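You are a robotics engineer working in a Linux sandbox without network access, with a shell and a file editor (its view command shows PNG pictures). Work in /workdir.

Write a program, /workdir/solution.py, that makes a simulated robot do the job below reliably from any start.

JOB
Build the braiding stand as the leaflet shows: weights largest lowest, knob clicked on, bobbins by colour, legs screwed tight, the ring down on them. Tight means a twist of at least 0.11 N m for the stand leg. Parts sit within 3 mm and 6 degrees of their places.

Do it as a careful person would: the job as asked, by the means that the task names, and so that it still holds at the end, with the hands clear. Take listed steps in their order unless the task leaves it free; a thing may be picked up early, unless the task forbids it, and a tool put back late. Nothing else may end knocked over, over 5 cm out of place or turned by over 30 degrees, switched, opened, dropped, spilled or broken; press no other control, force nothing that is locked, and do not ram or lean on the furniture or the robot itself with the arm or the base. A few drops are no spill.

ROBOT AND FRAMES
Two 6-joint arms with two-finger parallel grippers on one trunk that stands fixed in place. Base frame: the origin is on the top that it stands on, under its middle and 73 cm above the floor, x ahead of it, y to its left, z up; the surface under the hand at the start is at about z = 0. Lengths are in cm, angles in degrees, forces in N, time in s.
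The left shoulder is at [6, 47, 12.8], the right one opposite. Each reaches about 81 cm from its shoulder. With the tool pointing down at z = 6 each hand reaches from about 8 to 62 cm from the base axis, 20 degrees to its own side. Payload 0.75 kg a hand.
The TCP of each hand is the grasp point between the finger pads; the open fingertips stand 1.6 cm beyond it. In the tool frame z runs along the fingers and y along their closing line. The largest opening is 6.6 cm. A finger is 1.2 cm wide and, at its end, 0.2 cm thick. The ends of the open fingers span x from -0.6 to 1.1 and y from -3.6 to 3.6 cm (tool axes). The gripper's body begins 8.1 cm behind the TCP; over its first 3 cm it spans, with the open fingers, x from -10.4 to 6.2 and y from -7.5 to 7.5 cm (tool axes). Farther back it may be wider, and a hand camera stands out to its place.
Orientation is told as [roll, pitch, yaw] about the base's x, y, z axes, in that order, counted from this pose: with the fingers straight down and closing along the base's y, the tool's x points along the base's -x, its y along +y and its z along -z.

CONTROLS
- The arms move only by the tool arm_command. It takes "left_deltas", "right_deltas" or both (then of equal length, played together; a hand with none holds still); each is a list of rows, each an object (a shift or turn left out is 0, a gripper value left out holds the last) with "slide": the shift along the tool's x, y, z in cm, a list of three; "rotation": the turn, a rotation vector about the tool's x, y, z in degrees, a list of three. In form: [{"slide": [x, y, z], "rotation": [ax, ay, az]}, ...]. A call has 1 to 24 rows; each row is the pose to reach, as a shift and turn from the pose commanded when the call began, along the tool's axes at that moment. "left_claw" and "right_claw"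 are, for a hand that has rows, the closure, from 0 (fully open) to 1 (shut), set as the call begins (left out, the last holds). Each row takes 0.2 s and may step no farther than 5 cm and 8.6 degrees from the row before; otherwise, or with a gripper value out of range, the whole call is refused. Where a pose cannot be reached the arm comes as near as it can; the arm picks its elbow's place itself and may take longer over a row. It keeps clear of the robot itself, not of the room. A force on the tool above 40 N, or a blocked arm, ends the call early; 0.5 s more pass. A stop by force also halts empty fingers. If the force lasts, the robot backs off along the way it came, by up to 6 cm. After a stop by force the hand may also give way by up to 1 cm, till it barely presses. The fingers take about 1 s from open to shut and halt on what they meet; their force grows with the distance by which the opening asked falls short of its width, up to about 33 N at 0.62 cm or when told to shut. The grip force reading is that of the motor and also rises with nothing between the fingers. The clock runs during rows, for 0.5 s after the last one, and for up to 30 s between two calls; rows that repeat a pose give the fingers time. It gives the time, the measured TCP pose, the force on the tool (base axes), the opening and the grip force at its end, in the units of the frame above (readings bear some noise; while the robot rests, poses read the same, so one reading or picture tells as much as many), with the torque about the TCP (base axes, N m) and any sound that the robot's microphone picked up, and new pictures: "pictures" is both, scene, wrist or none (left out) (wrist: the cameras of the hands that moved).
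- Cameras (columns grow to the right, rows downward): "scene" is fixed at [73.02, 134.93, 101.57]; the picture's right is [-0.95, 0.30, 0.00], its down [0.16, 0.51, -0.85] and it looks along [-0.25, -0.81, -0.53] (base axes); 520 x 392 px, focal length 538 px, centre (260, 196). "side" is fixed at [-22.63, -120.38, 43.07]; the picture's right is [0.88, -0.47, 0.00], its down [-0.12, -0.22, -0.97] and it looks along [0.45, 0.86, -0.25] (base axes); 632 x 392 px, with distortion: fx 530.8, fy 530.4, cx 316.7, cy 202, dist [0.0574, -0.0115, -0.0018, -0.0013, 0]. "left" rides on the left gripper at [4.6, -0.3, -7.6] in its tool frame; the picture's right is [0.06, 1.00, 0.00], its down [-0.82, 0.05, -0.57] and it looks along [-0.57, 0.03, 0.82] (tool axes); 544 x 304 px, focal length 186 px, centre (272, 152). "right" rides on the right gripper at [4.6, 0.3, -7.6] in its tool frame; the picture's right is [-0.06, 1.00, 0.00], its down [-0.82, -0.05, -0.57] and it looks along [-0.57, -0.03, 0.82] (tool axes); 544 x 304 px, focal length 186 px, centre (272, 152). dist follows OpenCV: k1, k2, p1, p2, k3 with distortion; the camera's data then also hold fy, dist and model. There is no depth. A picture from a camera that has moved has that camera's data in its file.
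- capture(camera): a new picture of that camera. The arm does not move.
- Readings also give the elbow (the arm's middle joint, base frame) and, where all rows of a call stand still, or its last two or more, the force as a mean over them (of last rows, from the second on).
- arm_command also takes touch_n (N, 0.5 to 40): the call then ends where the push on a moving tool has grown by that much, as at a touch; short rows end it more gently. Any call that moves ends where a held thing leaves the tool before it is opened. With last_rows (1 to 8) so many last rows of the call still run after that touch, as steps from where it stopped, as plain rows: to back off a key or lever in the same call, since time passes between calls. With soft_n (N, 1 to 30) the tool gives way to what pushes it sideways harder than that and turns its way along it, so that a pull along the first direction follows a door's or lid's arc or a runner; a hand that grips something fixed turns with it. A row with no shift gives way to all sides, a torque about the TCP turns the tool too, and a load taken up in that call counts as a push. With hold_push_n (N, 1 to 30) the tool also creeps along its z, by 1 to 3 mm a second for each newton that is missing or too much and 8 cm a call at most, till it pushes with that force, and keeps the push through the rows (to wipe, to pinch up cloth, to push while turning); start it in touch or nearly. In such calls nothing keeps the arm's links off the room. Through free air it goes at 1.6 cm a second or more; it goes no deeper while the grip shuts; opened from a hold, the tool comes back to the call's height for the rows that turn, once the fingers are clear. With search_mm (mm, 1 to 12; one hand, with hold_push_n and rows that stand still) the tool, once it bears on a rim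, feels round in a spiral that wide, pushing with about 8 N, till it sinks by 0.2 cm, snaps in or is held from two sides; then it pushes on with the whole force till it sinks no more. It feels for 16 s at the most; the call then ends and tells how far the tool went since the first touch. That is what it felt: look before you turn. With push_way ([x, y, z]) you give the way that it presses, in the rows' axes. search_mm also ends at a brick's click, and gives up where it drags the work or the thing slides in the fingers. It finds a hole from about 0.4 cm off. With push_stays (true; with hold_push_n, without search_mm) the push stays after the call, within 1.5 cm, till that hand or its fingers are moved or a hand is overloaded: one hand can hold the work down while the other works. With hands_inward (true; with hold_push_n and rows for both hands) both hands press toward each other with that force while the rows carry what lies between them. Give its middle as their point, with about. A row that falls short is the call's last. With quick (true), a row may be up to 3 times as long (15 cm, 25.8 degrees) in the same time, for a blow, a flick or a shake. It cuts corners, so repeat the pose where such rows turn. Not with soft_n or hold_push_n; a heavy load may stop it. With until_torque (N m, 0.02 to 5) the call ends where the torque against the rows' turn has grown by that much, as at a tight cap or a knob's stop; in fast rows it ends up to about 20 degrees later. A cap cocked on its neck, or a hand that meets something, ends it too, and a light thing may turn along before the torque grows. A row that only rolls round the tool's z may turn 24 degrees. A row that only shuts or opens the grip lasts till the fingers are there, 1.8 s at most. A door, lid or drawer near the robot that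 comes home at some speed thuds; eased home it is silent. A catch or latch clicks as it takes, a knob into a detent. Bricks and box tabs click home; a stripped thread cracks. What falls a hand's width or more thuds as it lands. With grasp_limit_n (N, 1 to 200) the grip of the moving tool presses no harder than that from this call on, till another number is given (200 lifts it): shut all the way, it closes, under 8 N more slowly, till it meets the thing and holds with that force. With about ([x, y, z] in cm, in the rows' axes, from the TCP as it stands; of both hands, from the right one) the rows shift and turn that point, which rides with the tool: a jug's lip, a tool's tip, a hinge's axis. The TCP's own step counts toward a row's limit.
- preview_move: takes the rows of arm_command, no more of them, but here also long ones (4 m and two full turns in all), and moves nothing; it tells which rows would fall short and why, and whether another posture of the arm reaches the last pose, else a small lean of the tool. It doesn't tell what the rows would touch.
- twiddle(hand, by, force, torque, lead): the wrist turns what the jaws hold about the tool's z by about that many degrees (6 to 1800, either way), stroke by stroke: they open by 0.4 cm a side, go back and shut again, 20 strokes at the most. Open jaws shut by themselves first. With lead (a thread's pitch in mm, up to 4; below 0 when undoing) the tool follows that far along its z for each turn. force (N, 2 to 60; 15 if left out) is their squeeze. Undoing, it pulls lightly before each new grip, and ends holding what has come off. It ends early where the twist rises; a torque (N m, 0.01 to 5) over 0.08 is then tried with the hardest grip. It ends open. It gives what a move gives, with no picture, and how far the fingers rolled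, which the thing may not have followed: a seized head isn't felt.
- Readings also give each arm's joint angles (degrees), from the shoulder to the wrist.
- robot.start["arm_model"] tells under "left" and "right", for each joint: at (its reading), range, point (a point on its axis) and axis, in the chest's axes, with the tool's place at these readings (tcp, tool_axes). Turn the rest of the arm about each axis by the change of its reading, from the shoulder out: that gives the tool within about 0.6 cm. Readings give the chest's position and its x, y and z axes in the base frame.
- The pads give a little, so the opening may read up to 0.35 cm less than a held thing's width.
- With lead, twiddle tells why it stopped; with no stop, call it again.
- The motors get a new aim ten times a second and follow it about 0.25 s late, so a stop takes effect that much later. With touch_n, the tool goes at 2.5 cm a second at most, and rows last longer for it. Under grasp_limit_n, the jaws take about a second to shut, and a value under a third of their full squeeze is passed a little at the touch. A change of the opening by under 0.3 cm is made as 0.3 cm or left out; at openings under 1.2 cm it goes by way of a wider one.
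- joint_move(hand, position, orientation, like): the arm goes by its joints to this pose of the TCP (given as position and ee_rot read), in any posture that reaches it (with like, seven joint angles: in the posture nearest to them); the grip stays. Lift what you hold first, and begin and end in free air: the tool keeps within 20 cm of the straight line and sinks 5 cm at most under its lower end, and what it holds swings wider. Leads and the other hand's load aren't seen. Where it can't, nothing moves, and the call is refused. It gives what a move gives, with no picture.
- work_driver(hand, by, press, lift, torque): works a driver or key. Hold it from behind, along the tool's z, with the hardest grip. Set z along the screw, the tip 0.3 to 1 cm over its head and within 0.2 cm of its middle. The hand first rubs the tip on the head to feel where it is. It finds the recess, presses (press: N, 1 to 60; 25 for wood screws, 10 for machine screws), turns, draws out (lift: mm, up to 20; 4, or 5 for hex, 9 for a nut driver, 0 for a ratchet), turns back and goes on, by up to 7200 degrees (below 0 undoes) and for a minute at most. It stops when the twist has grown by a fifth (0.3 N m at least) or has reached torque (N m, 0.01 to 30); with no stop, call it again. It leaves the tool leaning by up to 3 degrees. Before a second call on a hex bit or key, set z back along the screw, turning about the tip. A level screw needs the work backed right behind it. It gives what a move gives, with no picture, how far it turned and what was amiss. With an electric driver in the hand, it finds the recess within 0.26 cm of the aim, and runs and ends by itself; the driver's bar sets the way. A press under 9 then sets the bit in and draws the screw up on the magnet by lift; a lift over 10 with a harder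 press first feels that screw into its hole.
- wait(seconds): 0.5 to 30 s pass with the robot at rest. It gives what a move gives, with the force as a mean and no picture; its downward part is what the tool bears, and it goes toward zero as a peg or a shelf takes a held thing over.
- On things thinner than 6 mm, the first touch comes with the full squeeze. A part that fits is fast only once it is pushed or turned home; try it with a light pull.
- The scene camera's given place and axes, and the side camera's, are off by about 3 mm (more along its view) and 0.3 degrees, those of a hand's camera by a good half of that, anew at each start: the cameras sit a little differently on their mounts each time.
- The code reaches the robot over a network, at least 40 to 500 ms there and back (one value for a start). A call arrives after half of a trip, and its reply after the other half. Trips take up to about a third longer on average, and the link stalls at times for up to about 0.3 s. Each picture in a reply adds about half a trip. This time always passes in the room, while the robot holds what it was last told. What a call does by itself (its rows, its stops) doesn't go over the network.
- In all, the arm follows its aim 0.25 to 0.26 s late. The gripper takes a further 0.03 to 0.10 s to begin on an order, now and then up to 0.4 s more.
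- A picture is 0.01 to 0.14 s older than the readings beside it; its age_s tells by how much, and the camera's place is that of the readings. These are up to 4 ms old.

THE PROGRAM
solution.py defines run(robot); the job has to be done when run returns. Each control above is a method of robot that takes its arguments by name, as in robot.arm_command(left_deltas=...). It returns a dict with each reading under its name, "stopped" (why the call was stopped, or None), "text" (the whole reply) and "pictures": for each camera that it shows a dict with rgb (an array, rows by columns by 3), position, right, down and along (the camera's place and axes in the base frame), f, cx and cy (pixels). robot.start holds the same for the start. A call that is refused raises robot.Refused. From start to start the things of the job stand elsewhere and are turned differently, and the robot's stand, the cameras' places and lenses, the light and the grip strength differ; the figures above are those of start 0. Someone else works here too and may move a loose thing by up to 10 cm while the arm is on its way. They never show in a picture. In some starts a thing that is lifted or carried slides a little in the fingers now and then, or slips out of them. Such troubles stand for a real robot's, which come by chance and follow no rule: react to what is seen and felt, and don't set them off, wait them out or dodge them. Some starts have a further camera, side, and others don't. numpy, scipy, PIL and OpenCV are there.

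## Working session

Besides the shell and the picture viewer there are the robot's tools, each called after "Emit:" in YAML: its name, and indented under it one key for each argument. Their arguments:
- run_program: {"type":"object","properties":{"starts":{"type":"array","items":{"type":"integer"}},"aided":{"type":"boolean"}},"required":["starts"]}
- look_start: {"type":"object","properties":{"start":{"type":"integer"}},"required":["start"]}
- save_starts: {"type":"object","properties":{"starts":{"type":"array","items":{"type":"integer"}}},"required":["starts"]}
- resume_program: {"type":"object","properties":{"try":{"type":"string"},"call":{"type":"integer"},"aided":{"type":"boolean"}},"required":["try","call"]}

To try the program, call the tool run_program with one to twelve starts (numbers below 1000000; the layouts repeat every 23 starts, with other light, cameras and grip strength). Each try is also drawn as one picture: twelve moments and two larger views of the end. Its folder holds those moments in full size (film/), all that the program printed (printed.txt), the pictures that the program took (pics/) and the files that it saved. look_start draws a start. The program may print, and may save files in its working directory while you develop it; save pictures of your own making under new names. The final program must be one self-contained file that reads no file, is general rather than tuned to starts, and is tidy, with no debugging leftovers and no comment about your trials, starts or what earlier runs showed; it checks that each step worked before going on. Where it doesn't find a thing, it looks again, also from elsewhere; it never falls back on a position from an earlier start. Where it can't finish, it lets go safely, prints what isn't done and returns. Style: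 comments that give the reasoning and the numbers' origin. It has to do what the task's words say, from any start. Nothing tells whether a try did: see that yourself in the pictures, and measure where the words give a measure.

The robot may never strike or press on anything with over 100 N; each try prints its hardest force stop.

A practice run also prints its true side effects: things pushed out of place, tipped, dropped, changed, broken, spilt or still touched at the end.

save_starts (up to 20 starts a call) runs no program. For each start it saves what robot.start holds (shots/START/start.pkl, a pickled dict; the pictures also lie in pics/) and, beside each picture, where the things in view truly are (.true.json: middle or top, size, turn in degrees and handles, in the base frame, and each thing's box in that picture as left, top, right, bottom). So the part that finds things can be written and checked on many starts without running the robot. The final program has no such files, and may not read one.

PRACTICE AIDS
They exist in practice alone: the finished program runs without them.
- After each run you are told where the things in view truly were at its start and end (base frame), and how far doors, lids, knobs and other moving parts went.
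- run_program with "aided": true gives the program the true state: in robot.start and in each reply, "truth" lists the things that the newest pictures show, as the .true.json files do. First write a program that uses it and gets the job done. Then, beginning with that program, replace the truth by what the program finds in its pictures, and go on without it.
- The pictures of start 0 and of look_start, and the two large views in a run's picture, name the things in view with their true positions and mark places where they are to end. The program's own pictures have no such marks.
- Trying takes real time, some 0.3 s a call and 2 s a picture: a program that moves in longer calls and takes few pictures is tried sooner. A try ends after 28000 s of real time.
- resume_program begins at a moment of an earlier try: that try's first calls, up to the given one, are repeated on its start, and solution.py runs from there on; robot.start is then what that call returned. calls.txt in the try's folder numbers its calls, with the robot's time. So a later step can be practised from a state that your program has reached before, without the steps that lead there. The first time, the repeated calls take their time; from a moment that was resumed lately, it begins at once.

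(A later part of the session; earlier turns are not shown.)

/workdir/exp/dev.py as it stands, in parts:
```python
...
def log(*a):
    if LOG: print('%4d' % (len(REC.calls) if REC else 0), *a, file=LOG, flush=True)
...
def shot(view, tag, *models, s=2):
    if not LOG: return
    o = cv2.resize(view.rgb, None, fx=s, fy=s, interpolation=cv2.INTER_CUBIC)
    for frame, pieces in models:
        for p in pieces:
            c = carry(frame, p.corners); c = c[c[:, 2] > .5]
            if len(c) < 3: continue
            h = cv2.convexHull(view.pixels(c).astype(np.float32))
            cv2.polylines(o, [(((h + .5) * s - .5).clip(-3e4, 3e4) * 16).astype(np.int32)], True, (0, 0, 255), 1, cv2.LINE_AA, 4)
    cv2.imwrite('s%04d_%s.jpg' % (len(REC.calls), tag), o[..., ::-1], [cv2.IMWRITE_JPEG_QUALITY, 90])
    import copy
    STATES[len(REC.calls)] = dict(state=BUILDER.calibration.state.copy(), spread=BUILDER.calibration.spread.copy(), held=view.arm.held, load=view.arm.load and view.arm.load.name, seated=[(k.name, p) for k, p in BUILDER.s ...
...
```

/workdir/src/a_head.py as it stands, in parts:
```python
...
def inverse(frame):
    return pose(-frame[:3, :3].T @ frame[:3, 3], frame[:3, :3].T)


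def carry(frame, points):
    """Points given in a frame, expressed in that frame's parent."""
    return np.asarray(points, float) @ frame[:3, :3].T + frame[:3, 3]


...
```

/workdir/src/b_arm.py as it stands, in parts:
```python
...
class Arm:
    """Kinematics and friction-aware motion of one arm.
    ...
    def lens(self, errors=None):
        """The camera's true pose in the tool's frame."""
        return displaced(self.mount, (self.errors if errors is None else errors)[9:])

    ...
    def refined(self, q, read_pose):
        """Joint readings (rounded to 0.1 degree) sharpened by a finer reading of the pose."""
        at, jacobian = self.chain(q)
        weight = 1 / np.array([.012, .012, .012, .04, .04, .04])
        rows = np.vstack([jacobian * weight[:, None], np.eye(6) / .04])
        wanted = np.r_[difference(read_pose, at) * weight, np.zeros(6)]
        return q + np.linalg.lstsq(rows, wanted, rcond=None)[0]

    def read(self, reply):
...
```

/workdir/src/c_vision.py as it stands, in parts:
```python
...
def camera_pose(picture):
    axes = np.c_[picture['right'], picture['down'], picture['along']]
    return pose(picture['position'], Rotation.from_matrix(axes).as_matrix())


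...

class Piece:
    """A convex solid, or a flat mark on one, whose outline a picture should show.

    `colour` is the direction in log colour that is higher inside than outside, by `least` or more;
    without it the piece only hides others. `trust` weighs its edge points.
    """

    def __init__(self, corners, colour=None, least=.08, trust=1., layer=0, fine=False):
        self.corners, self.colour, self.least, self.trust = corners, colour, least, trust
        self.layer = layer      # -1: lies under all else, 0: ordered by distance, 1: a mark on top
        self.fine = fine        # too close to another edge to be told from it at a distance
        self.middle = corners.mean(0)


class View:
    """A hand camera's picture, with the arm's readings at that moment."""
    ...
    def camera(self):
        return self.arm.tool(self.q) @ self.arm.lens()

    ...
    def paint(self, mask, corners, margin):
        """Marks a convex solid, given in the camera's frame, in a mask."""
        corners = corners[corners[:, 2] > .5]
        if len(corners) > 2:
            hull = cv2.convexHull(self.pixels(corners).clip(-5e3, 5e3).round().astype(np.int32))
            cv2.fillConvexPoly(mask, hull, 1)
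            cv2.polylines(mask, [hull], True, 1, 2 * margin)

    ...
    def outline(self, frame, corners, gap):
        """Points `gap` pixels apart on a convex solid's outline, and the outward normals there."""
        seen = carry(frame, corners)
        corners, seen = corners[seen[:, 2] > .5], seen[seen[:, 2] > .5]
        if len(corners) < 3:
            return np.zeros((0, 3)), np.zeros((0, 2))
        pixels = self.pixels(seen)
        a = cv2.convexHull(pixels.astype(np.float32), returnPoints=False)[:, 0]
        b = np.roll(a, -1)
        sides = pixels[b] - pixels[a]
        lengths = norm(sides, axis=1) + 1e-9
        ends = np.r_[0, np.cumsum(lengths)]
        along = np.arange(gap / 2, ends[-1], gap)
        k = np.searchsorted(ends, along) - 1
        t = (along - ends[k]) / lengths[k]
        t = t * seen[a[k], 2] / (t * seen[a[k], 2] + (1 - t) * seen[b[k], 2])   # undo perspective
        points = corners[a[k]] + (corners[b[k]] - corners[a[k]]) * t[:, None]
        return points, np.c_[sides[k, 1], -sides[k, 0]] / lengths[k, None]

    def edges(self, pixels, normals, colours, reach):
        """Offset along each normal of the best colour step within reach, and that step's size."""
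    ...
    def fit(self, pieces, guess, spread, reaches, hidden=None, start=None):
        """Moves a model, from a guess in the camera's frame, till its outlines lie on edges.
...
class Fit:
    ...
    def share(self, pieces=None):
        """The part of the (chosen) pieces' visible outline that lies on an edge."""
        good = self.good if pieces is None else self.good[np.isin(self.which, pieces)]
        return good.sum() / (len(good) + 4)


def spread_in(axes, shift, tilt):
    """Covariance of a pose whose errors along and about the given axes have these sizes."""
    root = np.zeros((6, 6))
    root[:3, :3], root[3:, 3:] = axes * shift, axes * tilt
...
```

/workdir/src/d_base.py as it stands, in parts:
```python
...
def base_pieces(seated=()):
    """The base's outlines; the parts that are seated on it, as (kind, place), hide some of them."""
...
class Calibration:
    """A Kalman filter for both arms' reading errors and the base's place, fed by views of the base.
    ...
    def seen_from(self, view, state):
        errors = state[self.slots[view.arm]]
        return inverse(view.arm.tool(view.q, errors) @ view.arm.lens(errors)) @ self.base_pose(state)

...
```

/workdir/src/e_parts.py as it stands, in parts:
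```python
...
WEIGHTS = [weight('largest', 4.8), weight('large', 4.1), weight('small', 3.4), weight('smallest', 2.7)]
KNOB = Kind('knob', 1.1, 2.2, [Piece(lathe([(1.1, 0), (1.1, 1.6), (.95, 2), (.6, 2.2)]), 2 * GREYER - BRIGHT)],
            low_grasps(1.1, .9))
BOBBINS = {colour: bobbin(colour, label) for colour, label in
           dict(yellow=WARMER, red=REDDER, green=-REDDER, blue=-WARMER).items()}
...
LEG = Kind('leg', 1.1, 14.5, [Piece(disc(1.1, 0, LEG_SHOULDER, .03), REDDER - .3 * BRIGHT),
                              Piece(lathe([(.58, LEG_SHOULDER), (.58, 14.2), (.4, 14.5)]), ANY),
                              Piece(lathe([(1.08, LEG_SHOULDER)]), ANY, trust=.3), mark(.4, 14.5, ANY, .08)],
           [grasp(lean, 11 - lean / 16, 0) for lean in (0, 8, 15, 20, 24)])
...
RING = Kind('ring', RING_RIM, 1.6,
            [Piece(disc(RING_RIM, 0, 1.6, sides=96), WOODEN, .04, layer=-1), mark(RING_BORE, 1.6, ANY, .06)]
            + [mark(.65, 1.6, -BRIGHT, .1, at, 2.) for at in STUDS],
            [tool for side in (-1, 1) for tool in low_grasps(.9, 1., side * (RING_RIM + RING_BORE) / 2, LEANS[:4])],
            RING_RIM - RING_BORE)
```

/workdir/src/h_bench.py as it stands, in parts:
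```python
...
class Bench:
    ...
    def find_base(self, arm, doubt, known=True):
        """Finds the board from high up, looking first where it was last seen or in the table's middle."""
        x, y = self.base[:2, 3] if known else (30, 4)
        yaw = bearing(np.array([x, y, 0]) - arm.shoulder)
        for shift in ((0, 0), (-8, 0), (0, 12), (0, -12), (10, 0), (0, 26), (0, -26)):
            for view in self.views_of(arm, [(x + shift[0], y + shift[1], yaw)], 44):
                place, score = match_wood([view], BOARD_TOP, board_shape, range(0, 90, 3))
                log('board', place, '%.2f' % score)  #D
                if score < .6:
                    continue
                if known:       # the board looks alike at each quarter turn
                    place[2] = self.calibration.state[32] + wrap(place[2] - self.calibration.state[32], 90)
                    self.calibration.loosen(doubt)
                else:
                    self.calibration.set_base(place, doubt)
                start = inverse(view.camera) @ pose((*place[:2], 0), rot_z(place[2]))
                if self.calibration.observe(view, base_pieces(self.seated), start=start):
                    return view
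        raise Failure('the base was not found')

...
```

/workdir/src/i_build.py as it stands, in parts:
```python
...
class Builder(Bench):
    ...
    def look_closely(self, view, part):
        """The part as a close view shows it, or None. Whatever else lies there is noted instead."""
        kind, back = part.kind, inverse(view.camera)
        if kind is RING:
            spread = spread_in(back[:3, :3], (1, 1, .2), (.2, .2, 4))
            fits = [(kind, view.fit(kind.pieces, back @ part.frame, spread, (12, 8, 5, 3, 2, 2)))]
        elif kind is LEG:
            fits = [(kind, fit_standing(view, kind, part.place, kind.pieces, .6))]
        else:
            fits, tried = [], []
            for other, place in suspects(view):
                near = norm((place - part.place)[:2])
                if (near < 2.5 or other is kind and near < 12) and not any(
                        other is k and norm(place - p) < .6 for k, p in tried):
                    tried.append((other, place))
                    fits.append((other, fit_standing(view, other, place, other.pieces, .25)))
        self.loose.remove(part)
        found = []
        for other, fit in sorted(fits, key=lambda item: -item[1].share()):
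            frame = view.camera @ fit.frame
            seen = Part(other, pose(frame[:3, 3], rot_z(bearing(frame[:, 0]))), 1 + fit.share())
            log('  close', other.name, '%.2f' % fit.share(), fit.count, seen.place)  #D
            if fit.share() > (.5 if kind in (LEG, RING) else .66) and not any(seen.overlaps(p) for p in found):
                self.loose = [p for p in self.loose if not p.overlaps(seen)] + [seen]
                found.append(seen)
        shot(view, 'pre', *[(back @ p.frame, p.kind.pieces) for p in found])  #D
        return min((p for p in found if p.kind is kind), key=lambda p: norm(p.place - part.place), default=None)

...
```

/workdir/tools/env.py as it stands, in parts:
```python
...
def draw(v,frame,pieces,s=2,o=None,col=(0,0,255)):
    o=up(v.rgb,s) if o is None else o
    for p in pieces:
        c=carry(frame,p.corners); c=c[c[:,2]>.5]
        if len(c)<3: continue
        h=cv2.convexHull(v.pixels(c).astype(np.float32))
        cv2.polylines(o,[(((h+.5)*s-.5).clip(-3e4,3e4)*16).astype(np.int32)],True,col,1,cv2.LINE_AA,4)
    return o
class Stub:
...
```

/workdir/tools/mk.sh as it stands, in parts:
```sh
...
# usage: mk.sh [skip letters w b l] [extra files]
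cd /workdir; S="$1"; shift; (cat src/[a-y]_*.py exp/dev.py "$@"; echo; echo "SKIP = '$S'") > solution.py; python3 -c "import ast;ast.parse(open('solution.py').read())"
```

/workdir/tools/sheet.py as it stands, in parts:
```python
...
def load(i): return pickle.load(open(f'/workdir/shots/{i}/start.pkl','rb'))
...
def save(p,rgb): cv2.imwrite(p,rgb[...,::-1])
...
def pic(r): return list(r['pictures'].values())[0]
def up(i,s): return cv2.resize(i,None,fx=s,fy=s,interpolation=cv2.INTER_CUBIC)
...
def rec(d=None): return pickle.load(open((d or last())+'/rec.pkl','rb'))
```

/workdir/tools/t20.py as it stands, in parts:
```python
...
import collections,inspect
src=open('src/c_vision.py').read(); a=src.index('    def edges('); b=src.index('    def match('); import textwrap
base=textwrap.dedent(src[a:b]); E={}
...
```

```bash
cd /workdir; for s in 0 18; do echo == $s; tac runs/024_start$s/log.txt | sed '/INSTALL/q' | tac | grep -v "poise\|route" | cut -c1-130 | head -24; done; echo == 3; grep -v "poise\|route" runs/024_start3/log.txt | tail -22 | cut -c1-130; tail -1 runs/024_start10/log.txt; sed -n '/INSTALL ring/,$p' runs/024_start10/log.txt | grep -v "poise\|route"| cut -c1-130
```

```text
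== 0
 241 INSTALL yellow bobbin [ 3.1  -9.21  2.2 ]
 241  move 0.5 relay 0.5 [ 34.94 -35.07  -0.04]
 241   right lean 0 [ 23.22   4.66 124.87  -1.24  47.95  -4.94] [63.45 25.71 87.47 -1.24 64.25 -1.42]
 246   close small weight 0.91 146 [ 35.31 -34.62   0.51]
 246   close yellow bobbin 0.83 254 [ 34.63 -35.02   0.12]
 246   close large weight 0.82 148 [ 35.53 -34.52  -0.22]
 246   close largest weight 0.45 95 [ 35.42 -34.94  -0.13]
 246   close knob 0.17 10 [ 32.59 -35.84  -0.01]
 252 world [('leg', [15.0, 16.5, 1.4], 0.84), ('leg', [16.5, 21.5, 1.4], 0.83), ('leg', [19.5, 32.0, 1.4], 0.76), ('leg', [17.5, 2
 252  move 0.5 relay 0.5 [ 34.75 -35.07  -0.03]
 252   right lean 0 [ 23.35   4.37 125.24  -1.24  47.88  -4.8 ] [63.45 25.71 87.47 -1.24 64.25 -1.42]
 254   close small weight 0.95 148 [ 35.35 -34.62   0.46]
 254   close large weight 0.88 154 [ 35.53 -34.51  -0.19]
 254   close yellow bobbin 0.85 249 [ 34.62 -35.01   0.14]
 254   close largest weight 0.44 91 [ 35.1  -34.4   -0.08]
 254   close knob 0.20 11 [ 33.18 -36.34   0.  ]
 254  move 0.5 relay 0.5 [ 41.62 -20.23  -0.05]
 254   right lean 0 [37.74 25.42 92.76 -1.24 59.26 -5.42] [63.45 25.71 87.47 -1.24 64.25 -1.42]
 256   close red bobbin 0.93 278 [ 41.47 -19.96   0.07]
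 256   close yellow bobbin 0.33 58 [ 50.76 -13.41  -0.02]
 256   close yellow bobbin 0.24 50 [ 42.97 -13.7   -0.01]
 256   close yellow bobbin 0.23 49 [ 45.14 -13.36   0.05]
 262 world [('leg', [15.0, 16.5, 1.4], 0.84), ('leg', [16.5, 21.5, 1.4], 0.83), ('leg', [19.5, 32.0, 1.4], 0.76), ('leg', [17.5, 2
 262  move 0.5 relay 0.5 [ 34.9  -35.11   0.03]
== 18
 370 INSTALL red bobbin [3.1  9.21 2.2 ]
 370  move 0.8 relay 0.8 [ 18.74 -40.85  -0.04]
 370   right lean 0 [ 25.75 -28.86 158.9    0.02  49.36  -4.01] [75.4  33.61 74.65  0.02 71.16  2.37]
 373   close red bobbin 0.88 177 [ 25.54 -37.66   0.34]
 373  move 0.6 relay 0.6 [ 25.54 -37.66   0.34]
 373   right lean 0 [ 25.53 -12.97 145.45   0.02  46.94 -49.23] [75.4  33.61 74.65  0.02 71.16  2.37]
 375   close red bobbin 0.62 182 [ 25.44 -37.61  -0.17]
 381 world [('leg', [18.0, 23.0, 1.4], 0.86), ('leg', [18.5, 18.0, 1.4], 0.84), ('leg', [16.0, 34.0, 1.4], 0.82), ('leg', [17.0, 2
 381  move 0.7 relay 0.7 [ 25.43 -37.66  -0.08]
 381   right lean 0 [ 25.65 -12.43 146.02   0.02  45.83 -49.1 ] [75.4  33.61 74.65  0.02 71.16  2.37]
 383   close red bobbin 0.63 181 [ 25.64 -37.58  -0.24]
 389 world [('leg', [18.0, 23.0, 1.4], 0.86), ('leg', [18.5, 18.0, 1.4], 0.84), ('leg', [16.0, 34.0, 1.4], 0.82), ('leg', [17.0, 2
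 389  move 0.7 relay 0.7 [ 25.39 -37.53  -0.09]
 389   right lean 0 [ 26.   -12.37 145.99   0.02  45.81 -63.76] [75.4  33.61 74.65  0.02 71.16  2.37]
 391   close red bobbin 0.62 179 [ 25.37 -37.56  -0.22]
 397 world [('leg', [18.0, 23.0, 1.4], 0.86), ('leg', [18.5, 18.0, 1.4], 0.84), ('leg', [16.0, 34.0, 1.4], 0.82), ('leg', [17.0, 2
 397  move 0.7 relay 0.7 [ 25.34 -37.65   0.03]
 397   right lean 0 [ 25.78 -12.76 146.06   0.02  46.12 -63.98] [75.4  33.61 74.65  0.02 71.16  2.37]
 399   close red bobbin 0.60 172 [ 25.4 -37.6  -0.2]
 405 world [('leg', [18.0, 23.0, 1.4], 0.86), ('leg', [18.5, 18.0, 1.4], 0.84), ('leg', [16.0, 34.0, 1.4], 0.82), ('leg', [17.0, 2
 405  move 0.7 relay 0.7 [ 25.39 -37.65   0.03]
 405   right lean 0 [ 25.72 -12.66 145.98   0.02  46.11 -64.04] [75.4  33.61 74.65  0.02 71.16  2.37]
 407   close red bobbin 0.62 180 [ 25.4  -37.61  -0.15]
 413 world [('leg', [18.0, 23.0, 1.4], 0.86), ('leg', [18.5, 18.0, 1.4], 0.84), ('leg', [16.0, 34.0, 1.4], 0.82), ('leg', [17.0, 2
== 3
 628 FAILURE the base is not where it was
 631 board [30.5  0.   0. ] 0.50
 633 board [30.  -0.5  0. ] 0.48
 635 board [31.   0.5  0. ] 0.43
 637 board [30. -1.  0.] 0.36
 639 board [30.5  0.5  0. ] 0.56
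 641 board [29.5 32.  72. ] 0.23
 643 board [69.  20.5 45. ] 0.20
 645   load 0.79 212 [ 0.   -0.01 -0.09  0.32 -0.31 -0.  ] 3.0
 645   base 0.42 71 [ 0.02 -0.21 -0.12  0.12  0.12 -0.08]
 647   load 0.80 215 [-0.01  0.    0.06 -0.12  0.06  0.  ] 3.0
 647   base 0.43 73 [ 0.02 -0.19 -0.1   0.11  0.13 -0.1 ]
 647 FAILURE the base is not where it was
 650 board [30.5 -0.5  0. ] 0.50
 652 board [30.  -0.5  0. ] 0.49
 654 board [31.   0.5  0. ] 0.43
 656 board [30. -1.  0.] 0.37
 658 board [30.5  0.5  0. ] 0.56
 660 board [30.  32.5 69. ] 0.22
 662 board [69.  20.5 45. ] 0.20
 662 NOT DONE the base is not where it was
 662 real 646 cpu 58
1545 real 2061 cpu 68
1513 INSTALL ring [ 0.   0.  15.2]
1513  move 0.0 relay 0.0 [37.58 34.94  0.16]
1513   left lean 0 [-11.73   9.34 120.84   0.    49.71   6.96] [-44.87  19.76  73.85   0.    86.28  -8.66]
1518   base 0.97 113 [ 0.11 -0.06 -0.01  0.02  0.04 -0.02]
1520   close ring 0.86 304 [37.37 34.94  0.12]
1523    sink 1.12 F 1
1525  grip 5.54 [-0.03  0.    0.09 -0.11 -0.19  0.15]
1528   load 0.79 244 [ 0.29 -0.08  0.08 -1.23 -0.32  1.35] 5.54
1528   base 0.56 5 [-0.01 -0.    0.    0.   -0.    0.  ]
1530   load 0.72 222 [-0.01 -0.01  0.01  0.03 -0.05  0.02] 5.54
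1530   load 0.72 222 [-0.01 -0.01  0.01  0.03 -0.05  0.02] 5.54
1530   base 0.83 20 [-0.01 -0.    0.    0.01 -0.01  0.01]
1534    sink 16.65 F 1
1535    sink 16.47 F 1
1536    sink 16.12 F 2
1537    sink 15.57 F -2
1537  peck [-0. -0.] True [-0.02 -0.1  -1.13]
1538    sink 15.49 F 1
1539    sink 15.41 F 6
1541   load 0.67 206 [-0.03  0.   -0.03  0.27 -1.72  0.03] 5.54
1541   load 0.66 204 [-0.04 -0.   -0.03  0.1  -1.62 -0.16] 5.54
1541   base 0.81 17 [-0.02  0.01  0.01  0.   -0.05  0.08]
1541  seat [-0.01 -0.05  0.24] 
1545 DONE
1545 real 2061 cpu 68
```

```bash
cd /workdir && python3 - <<'E'
exec(open('/workdir/tools/env.py').read())
fs=['runs/024_start0/s0246_pre.jpg','runs/024_start18/s0375_pre.jpg','runs/024_start3/s0645_load.jpg']
fs.append(sorted(glob.glob('runs/024_start5/s*pre.jpg'))[-1]);fs.append(sorted(glob.glob('runs/024_start19/s*pre.jpg'))[-1]); fs.append('runs/024_start10/s1541_load.jpg')
save('view/a.png',cv2.resize(tile([cv2.imread(f)[:500,144:944,::-1] for f in fs],3),None,fx=.8,fy=.8,interpolation=cv2.INTER_AREA))
E
for s in 5 19; do tac runs/024_start$s/log.txt | sed '/INSTALL/q' | tac | grep close | head -5; done
```

```text
 256   close small weight 0.95 142 [ 48.2  -17.08   0.06]
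 256   close yellow bobbin 0.89 256 [ 47.17 -17.17  -0.07]
 256   close large weight 0.83 141 [ 48.36 -17.05  -0.38]
 256   close largest weight 0.41 83 [ 47.9  -17.33  -0.1 ]
 256   close yellow bobbin 0.23 86 [40.24 -9.74 -0.08]
 272   close small weight 0.71 107 [ 22.05 -22.99   0.32]
 272   close large weight 0.69 119 [ 22.11 -22.87  -0.07]
 272   close yellow bobbin 0.67 195 [ 21.61 -23.84   0.05]
 272   close largest weight 0.29 56 [ 22.6  -22.33  -0.04]
 272   close yellow bobbin 0.23 40 [ 27.27 -14.75  -0.01]
```

View /workdir/view/a.png

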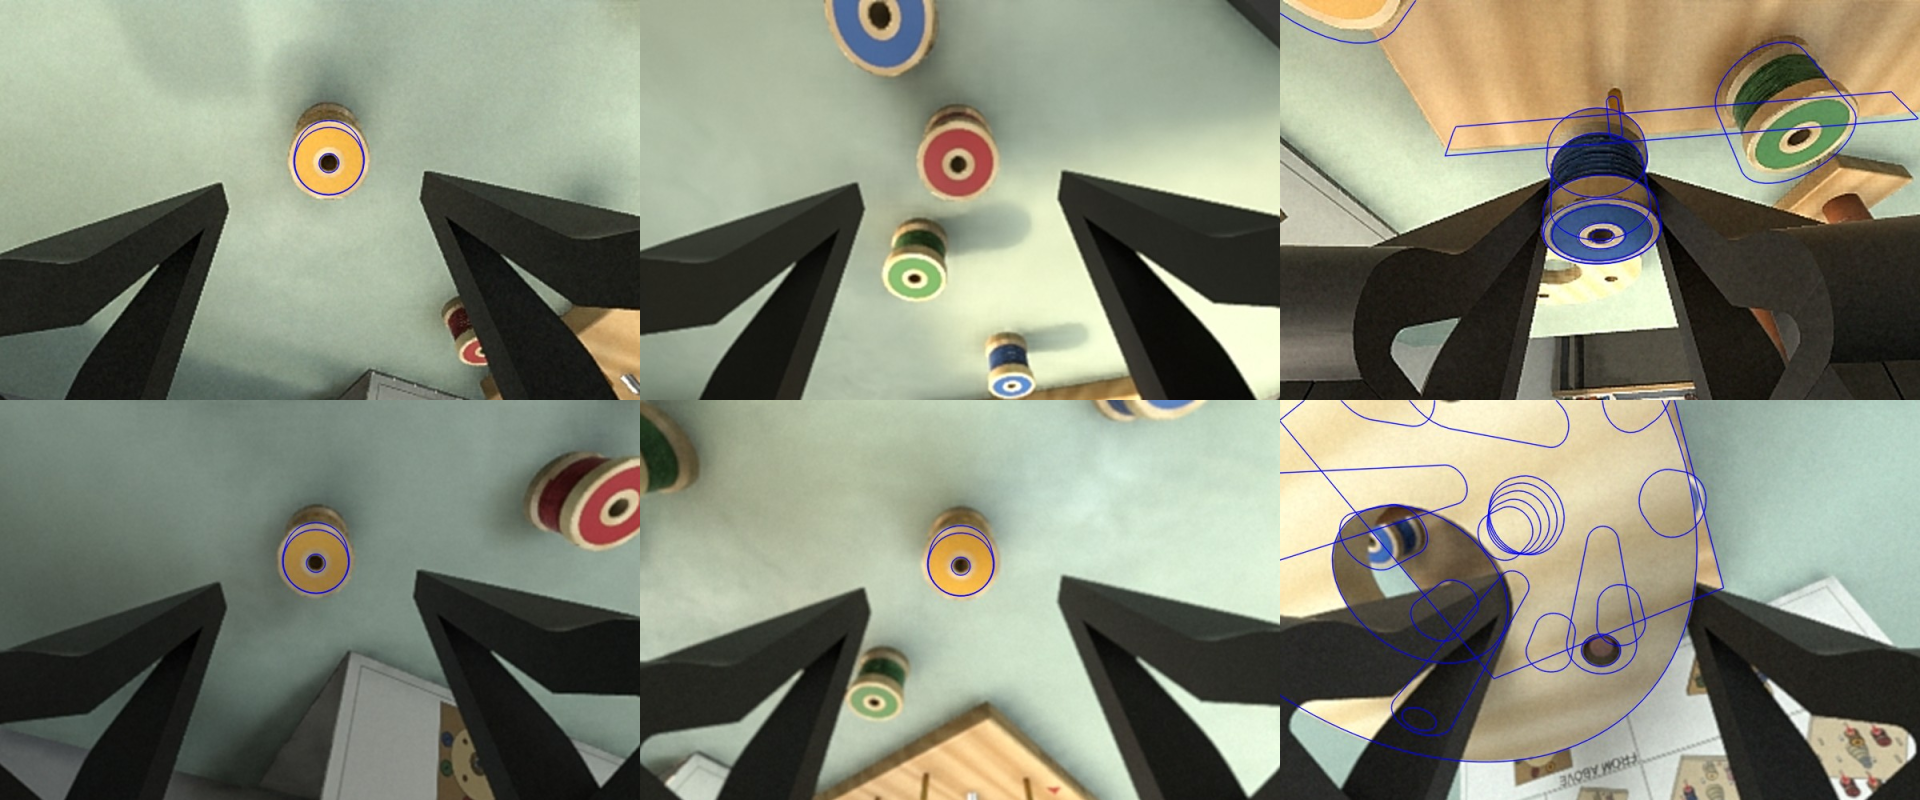

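```bash
cd /workdir && python3 - <<'E'
s=open('src/c_vision.py').read()
s=s.replace('''class Piece:''','''def in_front(frame, corners):
    """The corners of what is left of a convex solid when it is cut off 1.5 cm before the camera."""
    depth = carry(frame, corners)[:, 2] - 1.5
    front = depth > 0
    share = (depth[front, None] / (depth[front, None] - depth[~front]))[..., None]
    cuts = corners[front, None] + share * (corners[~front] - corners[front, None])
    return np.vstack([corners[front], cuts.reshape(-1, 3)])


class Piece:''')
s=s.replace("        corners = corners[corners[:, 2] > .5]\n","        corners = in_front(np.eye(4), corners)\n")
s=s.replace('''        seen = carry(frame, corners)
        corners, seen = corners[seen[:, 2] > .5], seen[seen[:, 2] > .5]
''','''        corners = in_front(frame, corners)
        seen = carry(frame, corners)
''')
s=s.replace('''        return good.sum() / (len(good) + 4)
''','''        return good.sum() / (len(good) + 4)

    def merit(self):
        """Ranks unlike models: a plain one that fits a part of a thing explains fewer of its edges."""
        return self.count * self.share() ** 2
''')
open('src/c_vision.py','w').write(s)
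s=open('src/i_build.py').read()
s=s.replace("key=lambda item: -item[1].share()):\n            frame = view","key=lambda item: -item[1].merit()):\n            frame = view")
s=s.replace("if fit.share() > (.5 if kind in (LEG, RING) else .66) and","if fit.share() > (.66 if other in WEIGHTS + [KNOB] else .5) and")
open('src/i_build.py','w').write(s)
s=open('src/h_bench.py').read()
s=s.replace("if score < .6:","if score < (.35 if known else .6):")
open('src/h_bench.py','w').write(s)
s=open('exp/dev.py').read()
s=s.replace("c = carry(frame, p.corners); c = c[c[:, 2] > .5]","c = carry(frame, in_front(frame, p.corners))")
open('exp/dev.py','w').write(s)
s=open('tools/env.py').read()
s=s.replace("c=carry(frame,p.corners); c=c[c[:,2]>.5]","c=carry(frame,in_front(frame,p.corners))")
s+='''
KINDS={k.name:k for k in WEIGHTS+[KNOB,LEG,RING]+list(BOBBINS.values())}
def shots_of(d):
    """views of a full run that have a recorded state: (view, calibration at that time, seated)"""
    r=rec(d); arms={k:Arm(Stub(r['start']),k) for k in ('left','right')}; C=Calibration([arms['left'],arms['right']]); tags={int(f.split('/')[-1][1:5]):f.split('_')[-1][:-4] for f in glob.glob(d+'/s[0-9]*.jpg')}
    for i,(n,kw,rp) in enumerate(r['calls']):
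        if n=='capture' and i+1 in r['states']:
            st=r['states'][i+1]; C.state[:]=st['state']; C.spread=st['spread'].copy(); a=arms[kw['camera']]; p=dict(pic(rp)); p['rgb']=cv2.imdecode(p['rgb'],1)
            a.load=KINDS.get(st['load']); a.held=st['held']
            a.q=a.refined(a.q,camera_pose(p)@inverse(a.mount)); v=View(p,a); v.i=i+1; v.tag=tags.get(i+1); yield v,C,[(KINDS[k],x) for k,x in st['seated']]
        elif 'left_position' in rp:
            for a in arms.values(): a.read(rp)
'''
open('tools/env.py','w').write(s)
E
cat > tools/stat.py <<'E'
import sys,re,glob,numpy as np
# per run: one line with calls per step, pecks, failures
for d in sorted(sum([glob.glob('/workdir/runs/%s*'%a) for a in sys.argv[1:]],[])):
    L=open(d+'/log.txt').read().split('\n'); out=[]; cur=None
    for l in L:
        w=l.split()
        if len(w)<2 or not w[0].isdigit(): continue
        if w[1] in('INSTALL','TIGHTEN','DONE','NOT'):
            if cur: out.append('%s%d%s'%(cur[0],int(w[0])-cur[1],cur[2]))
            cur=[(w[2][:3] if w[1]=='INSTALL' else 'T'),int(w[0]),''] if w[1] in('INSTALL','TIGHTEN') else None
        elif cur:
            if w[1]=='peck' and 'False' in l: cur[2]+='x'
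            if w[1]=='FAILURE': cur[2]+='F'
            if w[1]=='world': cur[2]+='S'
            if w[1] in('left','right'): cur[2]+=w[1][0].upper()
    print(d.split('/')[-1],' '.join(out),'|',' '.join(x[5:] for x in L[-3:] if 'DONE' in x or 'real' in x))
    for l in L:
        if 'FAILURE' in l or 'crack' in l or 'thud' in l or 'Error' in l or ('** stopped' in l and 'torque grew' not in l and 'snap' not in l): print('    ',l[:150])
E
mv tools/stat.py tools/st.py; python3 tools/st.py 024; grep -h "twist" runs/024_start10/log.txt;  grep -h "peck" runs/024_start10/log.txt | grep -A1 False | head -50
```

```text
024_start0 lar27R lar26R sma26R sma31R kno34R yel33L yel71RSRRSRSRSRSRSRSRSR | NOT DONE the yellow bobbin could not be picked up real 300 cpu 41
024_start10 lar33R lar35L sma29L sma57RL kno37R yel34L yel32R red34R red39RSR gre149LxFxxxxxxxxxxxxx gre196RxxFxxxxxxxxxFxxxxxxx blu58RL blu398RFxxxxxxxxxxxxxxFxxxxxxxxxFxxxxxxxxxx leg33L T48 leg31L T45 leg30L T45 leg41Lx T45 rin32L | DONE real 2061 cpu 68
      431 FAILURE the green bobbin does not reach its seat
      577 FAILURE the base is not where it was
      662 FAILURE the base is not where it was
      829 FAILURE the blue bobbin does not reach its seat
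      991 FAILURE the blue bobbin does not go onto its peg
     1085 FAILURE the blue bobbin does not reach its seat
024_start18 lar30R lar28R sma27R sma27R kno32R yel103Rxxxxxxxx yel28R red31R red69RRSRSRSRSRSRSRSRSR | NOT DONE the red bobbin could not be picked up real 423 cpu 44
024_start19 lar32R lar25R sma34R sma28R kno31R yel54Lxx yel76RSRSRSRSRSRSRSRSRSR | NOT DONE the yellow bobbin could not be picked up real 337 cpu 42
024_start3 lar31R lar29R sma32R sma40RRSR kno53SR yel29R yel40RRSR red25R red34Rx gre28R gre57Rxxxx blu200RFFFFFFFFFF | NOT DONE the base is not where it was real 646 cpu 58
      476 FAILURE the base is not where it was
      495 FAILURE the base is not where it was
      514 FAILURE the base is not where it was
      533 FAILURE the base is not where it was
      552 FAILURE the base is not where it was
      571 FAILURE the base is not where it was
      590 FAILURE the base is not where it was
      609 FAILURE the base is not where it was
      628 FAILURE the base is not where it was
      647 FAILURE the base is not where it was
024_start5 lar28R lar27L sma35R sma31R kno33R yel32L yel76RSRSRSRSRSRSRSRSRSR | NOT DONE the yellow bobbin could not be picked up real 303 cpu 41
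1273    twist [0.12 0.21 0.17 0.15] 2.7 
1349    twist [0.15 0.18 0.23 0.13] 2.0 
1424    twist [0.1  0.21 0.25 0.14] 2.4 
1510    twist [0.18 0.24 0.15 0.15] 2.2 
 418  peck [-0. -0.] False [-0.06 -0.08 -0.15]
 426  peck [0.04 0.04] True [ 0.02 -0.05 -0.46]
 444  peck [-0. -0.] False [ 0.04  0.05 -0.14]
 452  peck [-0.04 -0.04] False [ 0.01 -0.03 -0.1 ]
 460  peck [-0.08 -0.04] False [-0.1  -0.06 -0.08]
 466  peck [-0.08  0.12] False [-0.09  0.13 -0.12]
 472  peck [ 0.12 -0.08] False [ 0.14 -0.12 -0.11]
 478  peck [0.12 0.12] False [ 0.1   0.1  -0.11]
 485  peck [-0.08 -0.16] False [-0.11 -0.18 -0.08]
 494  peck [-0.2   0.04] False [-0.22 -0.03 -0.06]
 501  peck [0.2  0.04] False [ 0.17  0.08 -0.1 ]
 507  peck [ 0.08 -0.2 ] False [-0.03 -0.17 -0.09]
 516  peck [-0.04  0.24] False [-0.09  0.3  -0.12]
 523  peck [ 0.2  -0.12] False [ 0.19 -0.13 -0.1 ]
 530  peck [-0.2   0.12] False [-0.16  0.15 -0.13]
 536  peck [0.12 0.24] True [ 0.2   0.4  -0.61]
 566  peck [-0. -0.] False [-0.07 -0.09  0.01]
 575  peck [0.04 0.04] False [-0.09  0.    0.13]
 592  peck [-0. -0.] False [-0.07 -0.02  0.07]
 600  peck [ 0.04 -0.  ] False [-0.03 -0.01  0.05]
 607  peck [0.08 0.04] False [-0.02  0.09  0.18]
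 614  peck [ 0.12 -0.04] False [ 0.02 -0.02  0.08]
 623  peck [ 0.16 -0.04] False [ 0.02 -0.05  0.12]
 629  peck [0.16 0.04] False [0.06 0.03 0.1 ]
 637  peck [ 0.12 -0.16] False [ 0.08 -0.17  0.13]
 649  peck [0.16 0.12] False [0.11 0.14 0.13]
 660  peck [-0.2 -0. ] False [-0.31  0.01  0.12]
 675  peck [-0. -0.] False [-0.14  0.11  0.13]
 683  peck [ 0.04 -0.  ] False [-0.1   0.05  0.09]
 692  peck [ 0.04 -0.04] False [-0.01  0.03  0.04]
 699  peck [ 0.08 -0.08] False [0.02 0.07 0.07]
 705  peck [ 0.04 -0.12] False [-0.04 -0.09  0.13]
 712  peck [ 0.16 -0.04] False [ 0.06 -0.02  0.19]
 720  peck [ 0.16 -0.08] False [ 0.08 -0.05  0.11]
 730  peck [0.16 0.12] True [ 0.04  0.35 -0.56]
--
 849  peck [-0. -0.] False [-0.18 -0.    0.07]
 860  peck [ 0.04 -0.  ] False [-0.03 -0.08  0.09]
 867  peck [0.04 0.04] False [-0.08  0.02  0.09]
 873  peck [0.08 0.04] False [-0.02  0.04  0.08]
 880  peck [ 0.12 -0.  ] False [ 0.02 -0.02  0.09]
 893  peck [0.16 0.04] False [ 0.12 -0.02  0.08]
 907  peck [0.08 0.16] False [0.02 0.04 0.06]
 917  peck [0.04 0.2 ] False [0.03 0.07 0.06]
 926  peck [ 0.04 -0.2 ] False [-0.08 -0.15  0.26]
 933  peck [0.08 0.2 ] False [-0.03  0.18  0.09]
 944  peck [ 0.16 -0.16] False [ 0.06 -0.34  0.09]
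 955  peck [0.2  0.08] False [ 0.17 -0.08  0.06]
 972  peck [0.2  0.16] False [ 0.04 -0.03  0.04]
 990  peck [0.2  0.16] False [ 0.1  -0.09  0.05]
```

```bash
cd /workdir && awk '$1>=400 && $1<=446 || $1>=530 && $1<=577' runs/024_start10/log.txt | grep -v "poise\|route" | cut -c1-140 | head -70; ls runs/024_start10/s0[45]*load.jpg | tr '\n' ' ' | sed 's/runs\/024_start10\///g'
```

```text
 400   close green bobbin 0.93 309 [23.37 -7.99  0.16]
 405    sink 2.06 F 0
 407  grip 3.07 [ 0.12  0.    0.    0.26  0.09 -0.  ]
 410   load 0.79 217 [-0.33 -0.03  0.3   0.29 -3.22 -0.  ] 3.07
 410   base 0.96 154 [-0.02  0.08  0.05 -0.02  0.06 -0.09]
 412   load 0.70 190 [-0.4   0.07  0.16 -1.04 -4.89  0.  ] 3.07
 412   load 0.72 197 [-0.4   0.06  0.14 -1.05 -5.31  0.  ] 3.07
 412   base 0.94 130 [-0.01 -0.01 -0.01  0.02  0.04 -0.08]
 417    sink 4.31 F 7
 418    sink 4.25 F 9
 418  peck [-0. -0.] False [-0.06 -0.08 -0.15]
 420   load 0.74 200 [-0.03  0.04 -0.01 -0.49  0.04  0.  ] 3.04
 420   base 0.92 129 [-0.   -0.    0.01  0.01  0.04 -0.05]
 424    sink 4.25 F 7
 425    sink 4.15 F 9
 426    sink 3.94 F 11
 426  peck [0.04 0.04] True [ 0.02 -0.05 -0.46]
 428    sink 3.64 F 31
 429    sink 3.64 F 27
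 431   load 0.65 171 [-0.09  0.04  0.04 -0.78  1.77 -0.  ] 2.99
 431   load 0.65 179 [ 0.35  0.01 -0.46 -0.07  1.28  0.  ] 2.99
 431   base 0.93 115 [-0.    0.01  0.02  0.01  0.01 -0.02]
 431  seat [-0.  -0.1  1.9] 
 431 FAILURE the green bobbin does not reach its seat
 434 board [36. 10.  0.] 0.61
 434   base 0.97 165 [ 0.1  -0.07 -0.07 -0.    0.12 -0.12]
 436   load 0.70 196 [ 0.06  0.06 -0.38 -0.93 -1.58 -0.  ] 2.98
 436   load 0.69 189 [-0.28 -0.02 -0.21  0.22 -5.31  0.  ] 2.98
 436   base 0.96 137 [-0.1   0.01  0.02  0.02 -0.05  0.11]
 438   load 0.79 213 [-0.01 -0.01  0.01 -0.02  0.33 -0.  ] 2.98
 438   base 0.91 111 [-0.03  0.02  0.01 -0.01 -0.02  0.03]
 442    sink 4.28 F 6
 443    sink 4.27 F 14
 444    sink 4.26 F 16
 444  peck [-0. -0.] False [ 0.04  0.05 -0.14]
 446   load 0.75 205 [ 0.   -0.   -0.02  0.01 -0.22  0.  ] 2.98
 446   base 0.93 124 [-0.03  0.01  0.01 -0.01 -0.02  0.03]
 530    sink 4.27 F 12
 530  peck [-0.2   0.12] False [-0.16  0.15 -0.13]
 532   load 0.79 217 [ 0.    0.01 -0.01 -0.   -0.04  0.  ] 2.98
 532   base 0.92 120 [-0.02 -0.02 -0.01  0.01 -0.    0.01]
 535    sink 4.28 F 9
 536    sink 3.79 F 3
 536  peck [0.12 0.24] True [ 0.2   0.4  -0.61]
 538    sink 2.31 F 4
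 540   load 0.78 218 [-0.02 -0.01 -0.05  0.04 -1.86 -0.  ] 2.98
 540   base 0.92 101 [-0.   -0.01  0.    0.    0.02 -0.04]
 540  seat [0.18 0.38 0.2 ] 
 543 INSTALL green bobbin [9.21 3.1  2.2 ]
 543  move 1.1 relay 1.1 [ 17.91 -23.15  -0.04]
 543   right lean 8 [ 65.36  -6.7  139.66  -3.7   37.54   3.4 ] [57.08 44.55 55.   -2.55 70.77 -3.17]
 547   close green bobbin 0.95 310 [ 17.94 -23.24  -0.03]
 551    sink 2.46 F 2
 552    sink 2.14 F 1
 553    sink 1.86 F 2
 555  grip 2.80 [-0.15  0.   -0.08 -0.32 -1.24 -0.35]
 558   load 0.80 209 [-0.35 -0.06  0.18  0.4  -3.48  0.  ] 2.8
 558   base 0.52 95 [ 0.13 -0.13 -0.02  0.08  0.13 -0.15]
 560   load 0.79 202 [-0.02 -0.    0.07  0.21  0.13  0.  ] 2.8
 560   base 0.57 107 [ 0.21 -0.1  -0.03  0.    0.14 -0.18]
 565    sink 4.42 F 3
 566    sink 4.41 F 11
 566  peck [-0. -0.] False [-0.07 -0.09  0.01]
 568   load 0.75 194 [ 0.   -0.02 -0.1   0.09 -0.38 -0.  ] 2.8
 568   base 0.58 117 [ 0.01 -0.03  0.03 -0.   -0.04  0.  ]
 574    sink 4.54 F 6
 575    sink 4.53 F 13
 575  peck [0.04 0.04] False [-0.09  0.    0.13]
 577   load 0.74 189 [-0.01  0.02  0.06  0.05  0.3   0.  ] 2.8
 577   base 0.54 110 [ 0.03 -0.02  0.01  0.01  0.   -0.03]
s0410_load.jpg s0412_load.jpg s0420_load.jpg s0431_load.jpg s0436_load.jpg s0438_load.jpg s0446_load.jpg s0454_load.jpg s0462_load.jpg s0468_load.jpg s0474_load.jpg s0480_load.jpg s0487_load.jpg s0496_load.jpg s0503_load.jpg s0509_load.jpg s0518_load.jpg s0525_load.jpg s0532_load.jpg s0540_load.jpg s0558_load.jpg s0560_load.jpg s0568_load.jpg s0577_load.jpg s0582_load.jpg s0584_load.jpg s0594_load.jpg 
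```

```bash
cd /workdir && python3 - <<'E'
exec(open('/workdir/tools/env.py').read())
ims=[]
for v,C,se in shots_of('runs/024_start10'):
    if v.i in (412,454,540,560):
        F=inverse(v.arm.lens())@v.arm.held
        o=draw(v,F,v.arm.load.pieces,s=5); o=draw(v,C.seen_from(v,C.state),base_pieces(se),s=5,o=o,col=(255,0,0))
        ims+= [up(v.rgb,5)[250:950,1100:1620],o[250:950,1100:1620]]
save('view/a.png',tile(ims,4))
E
```

```text
(no output)
```

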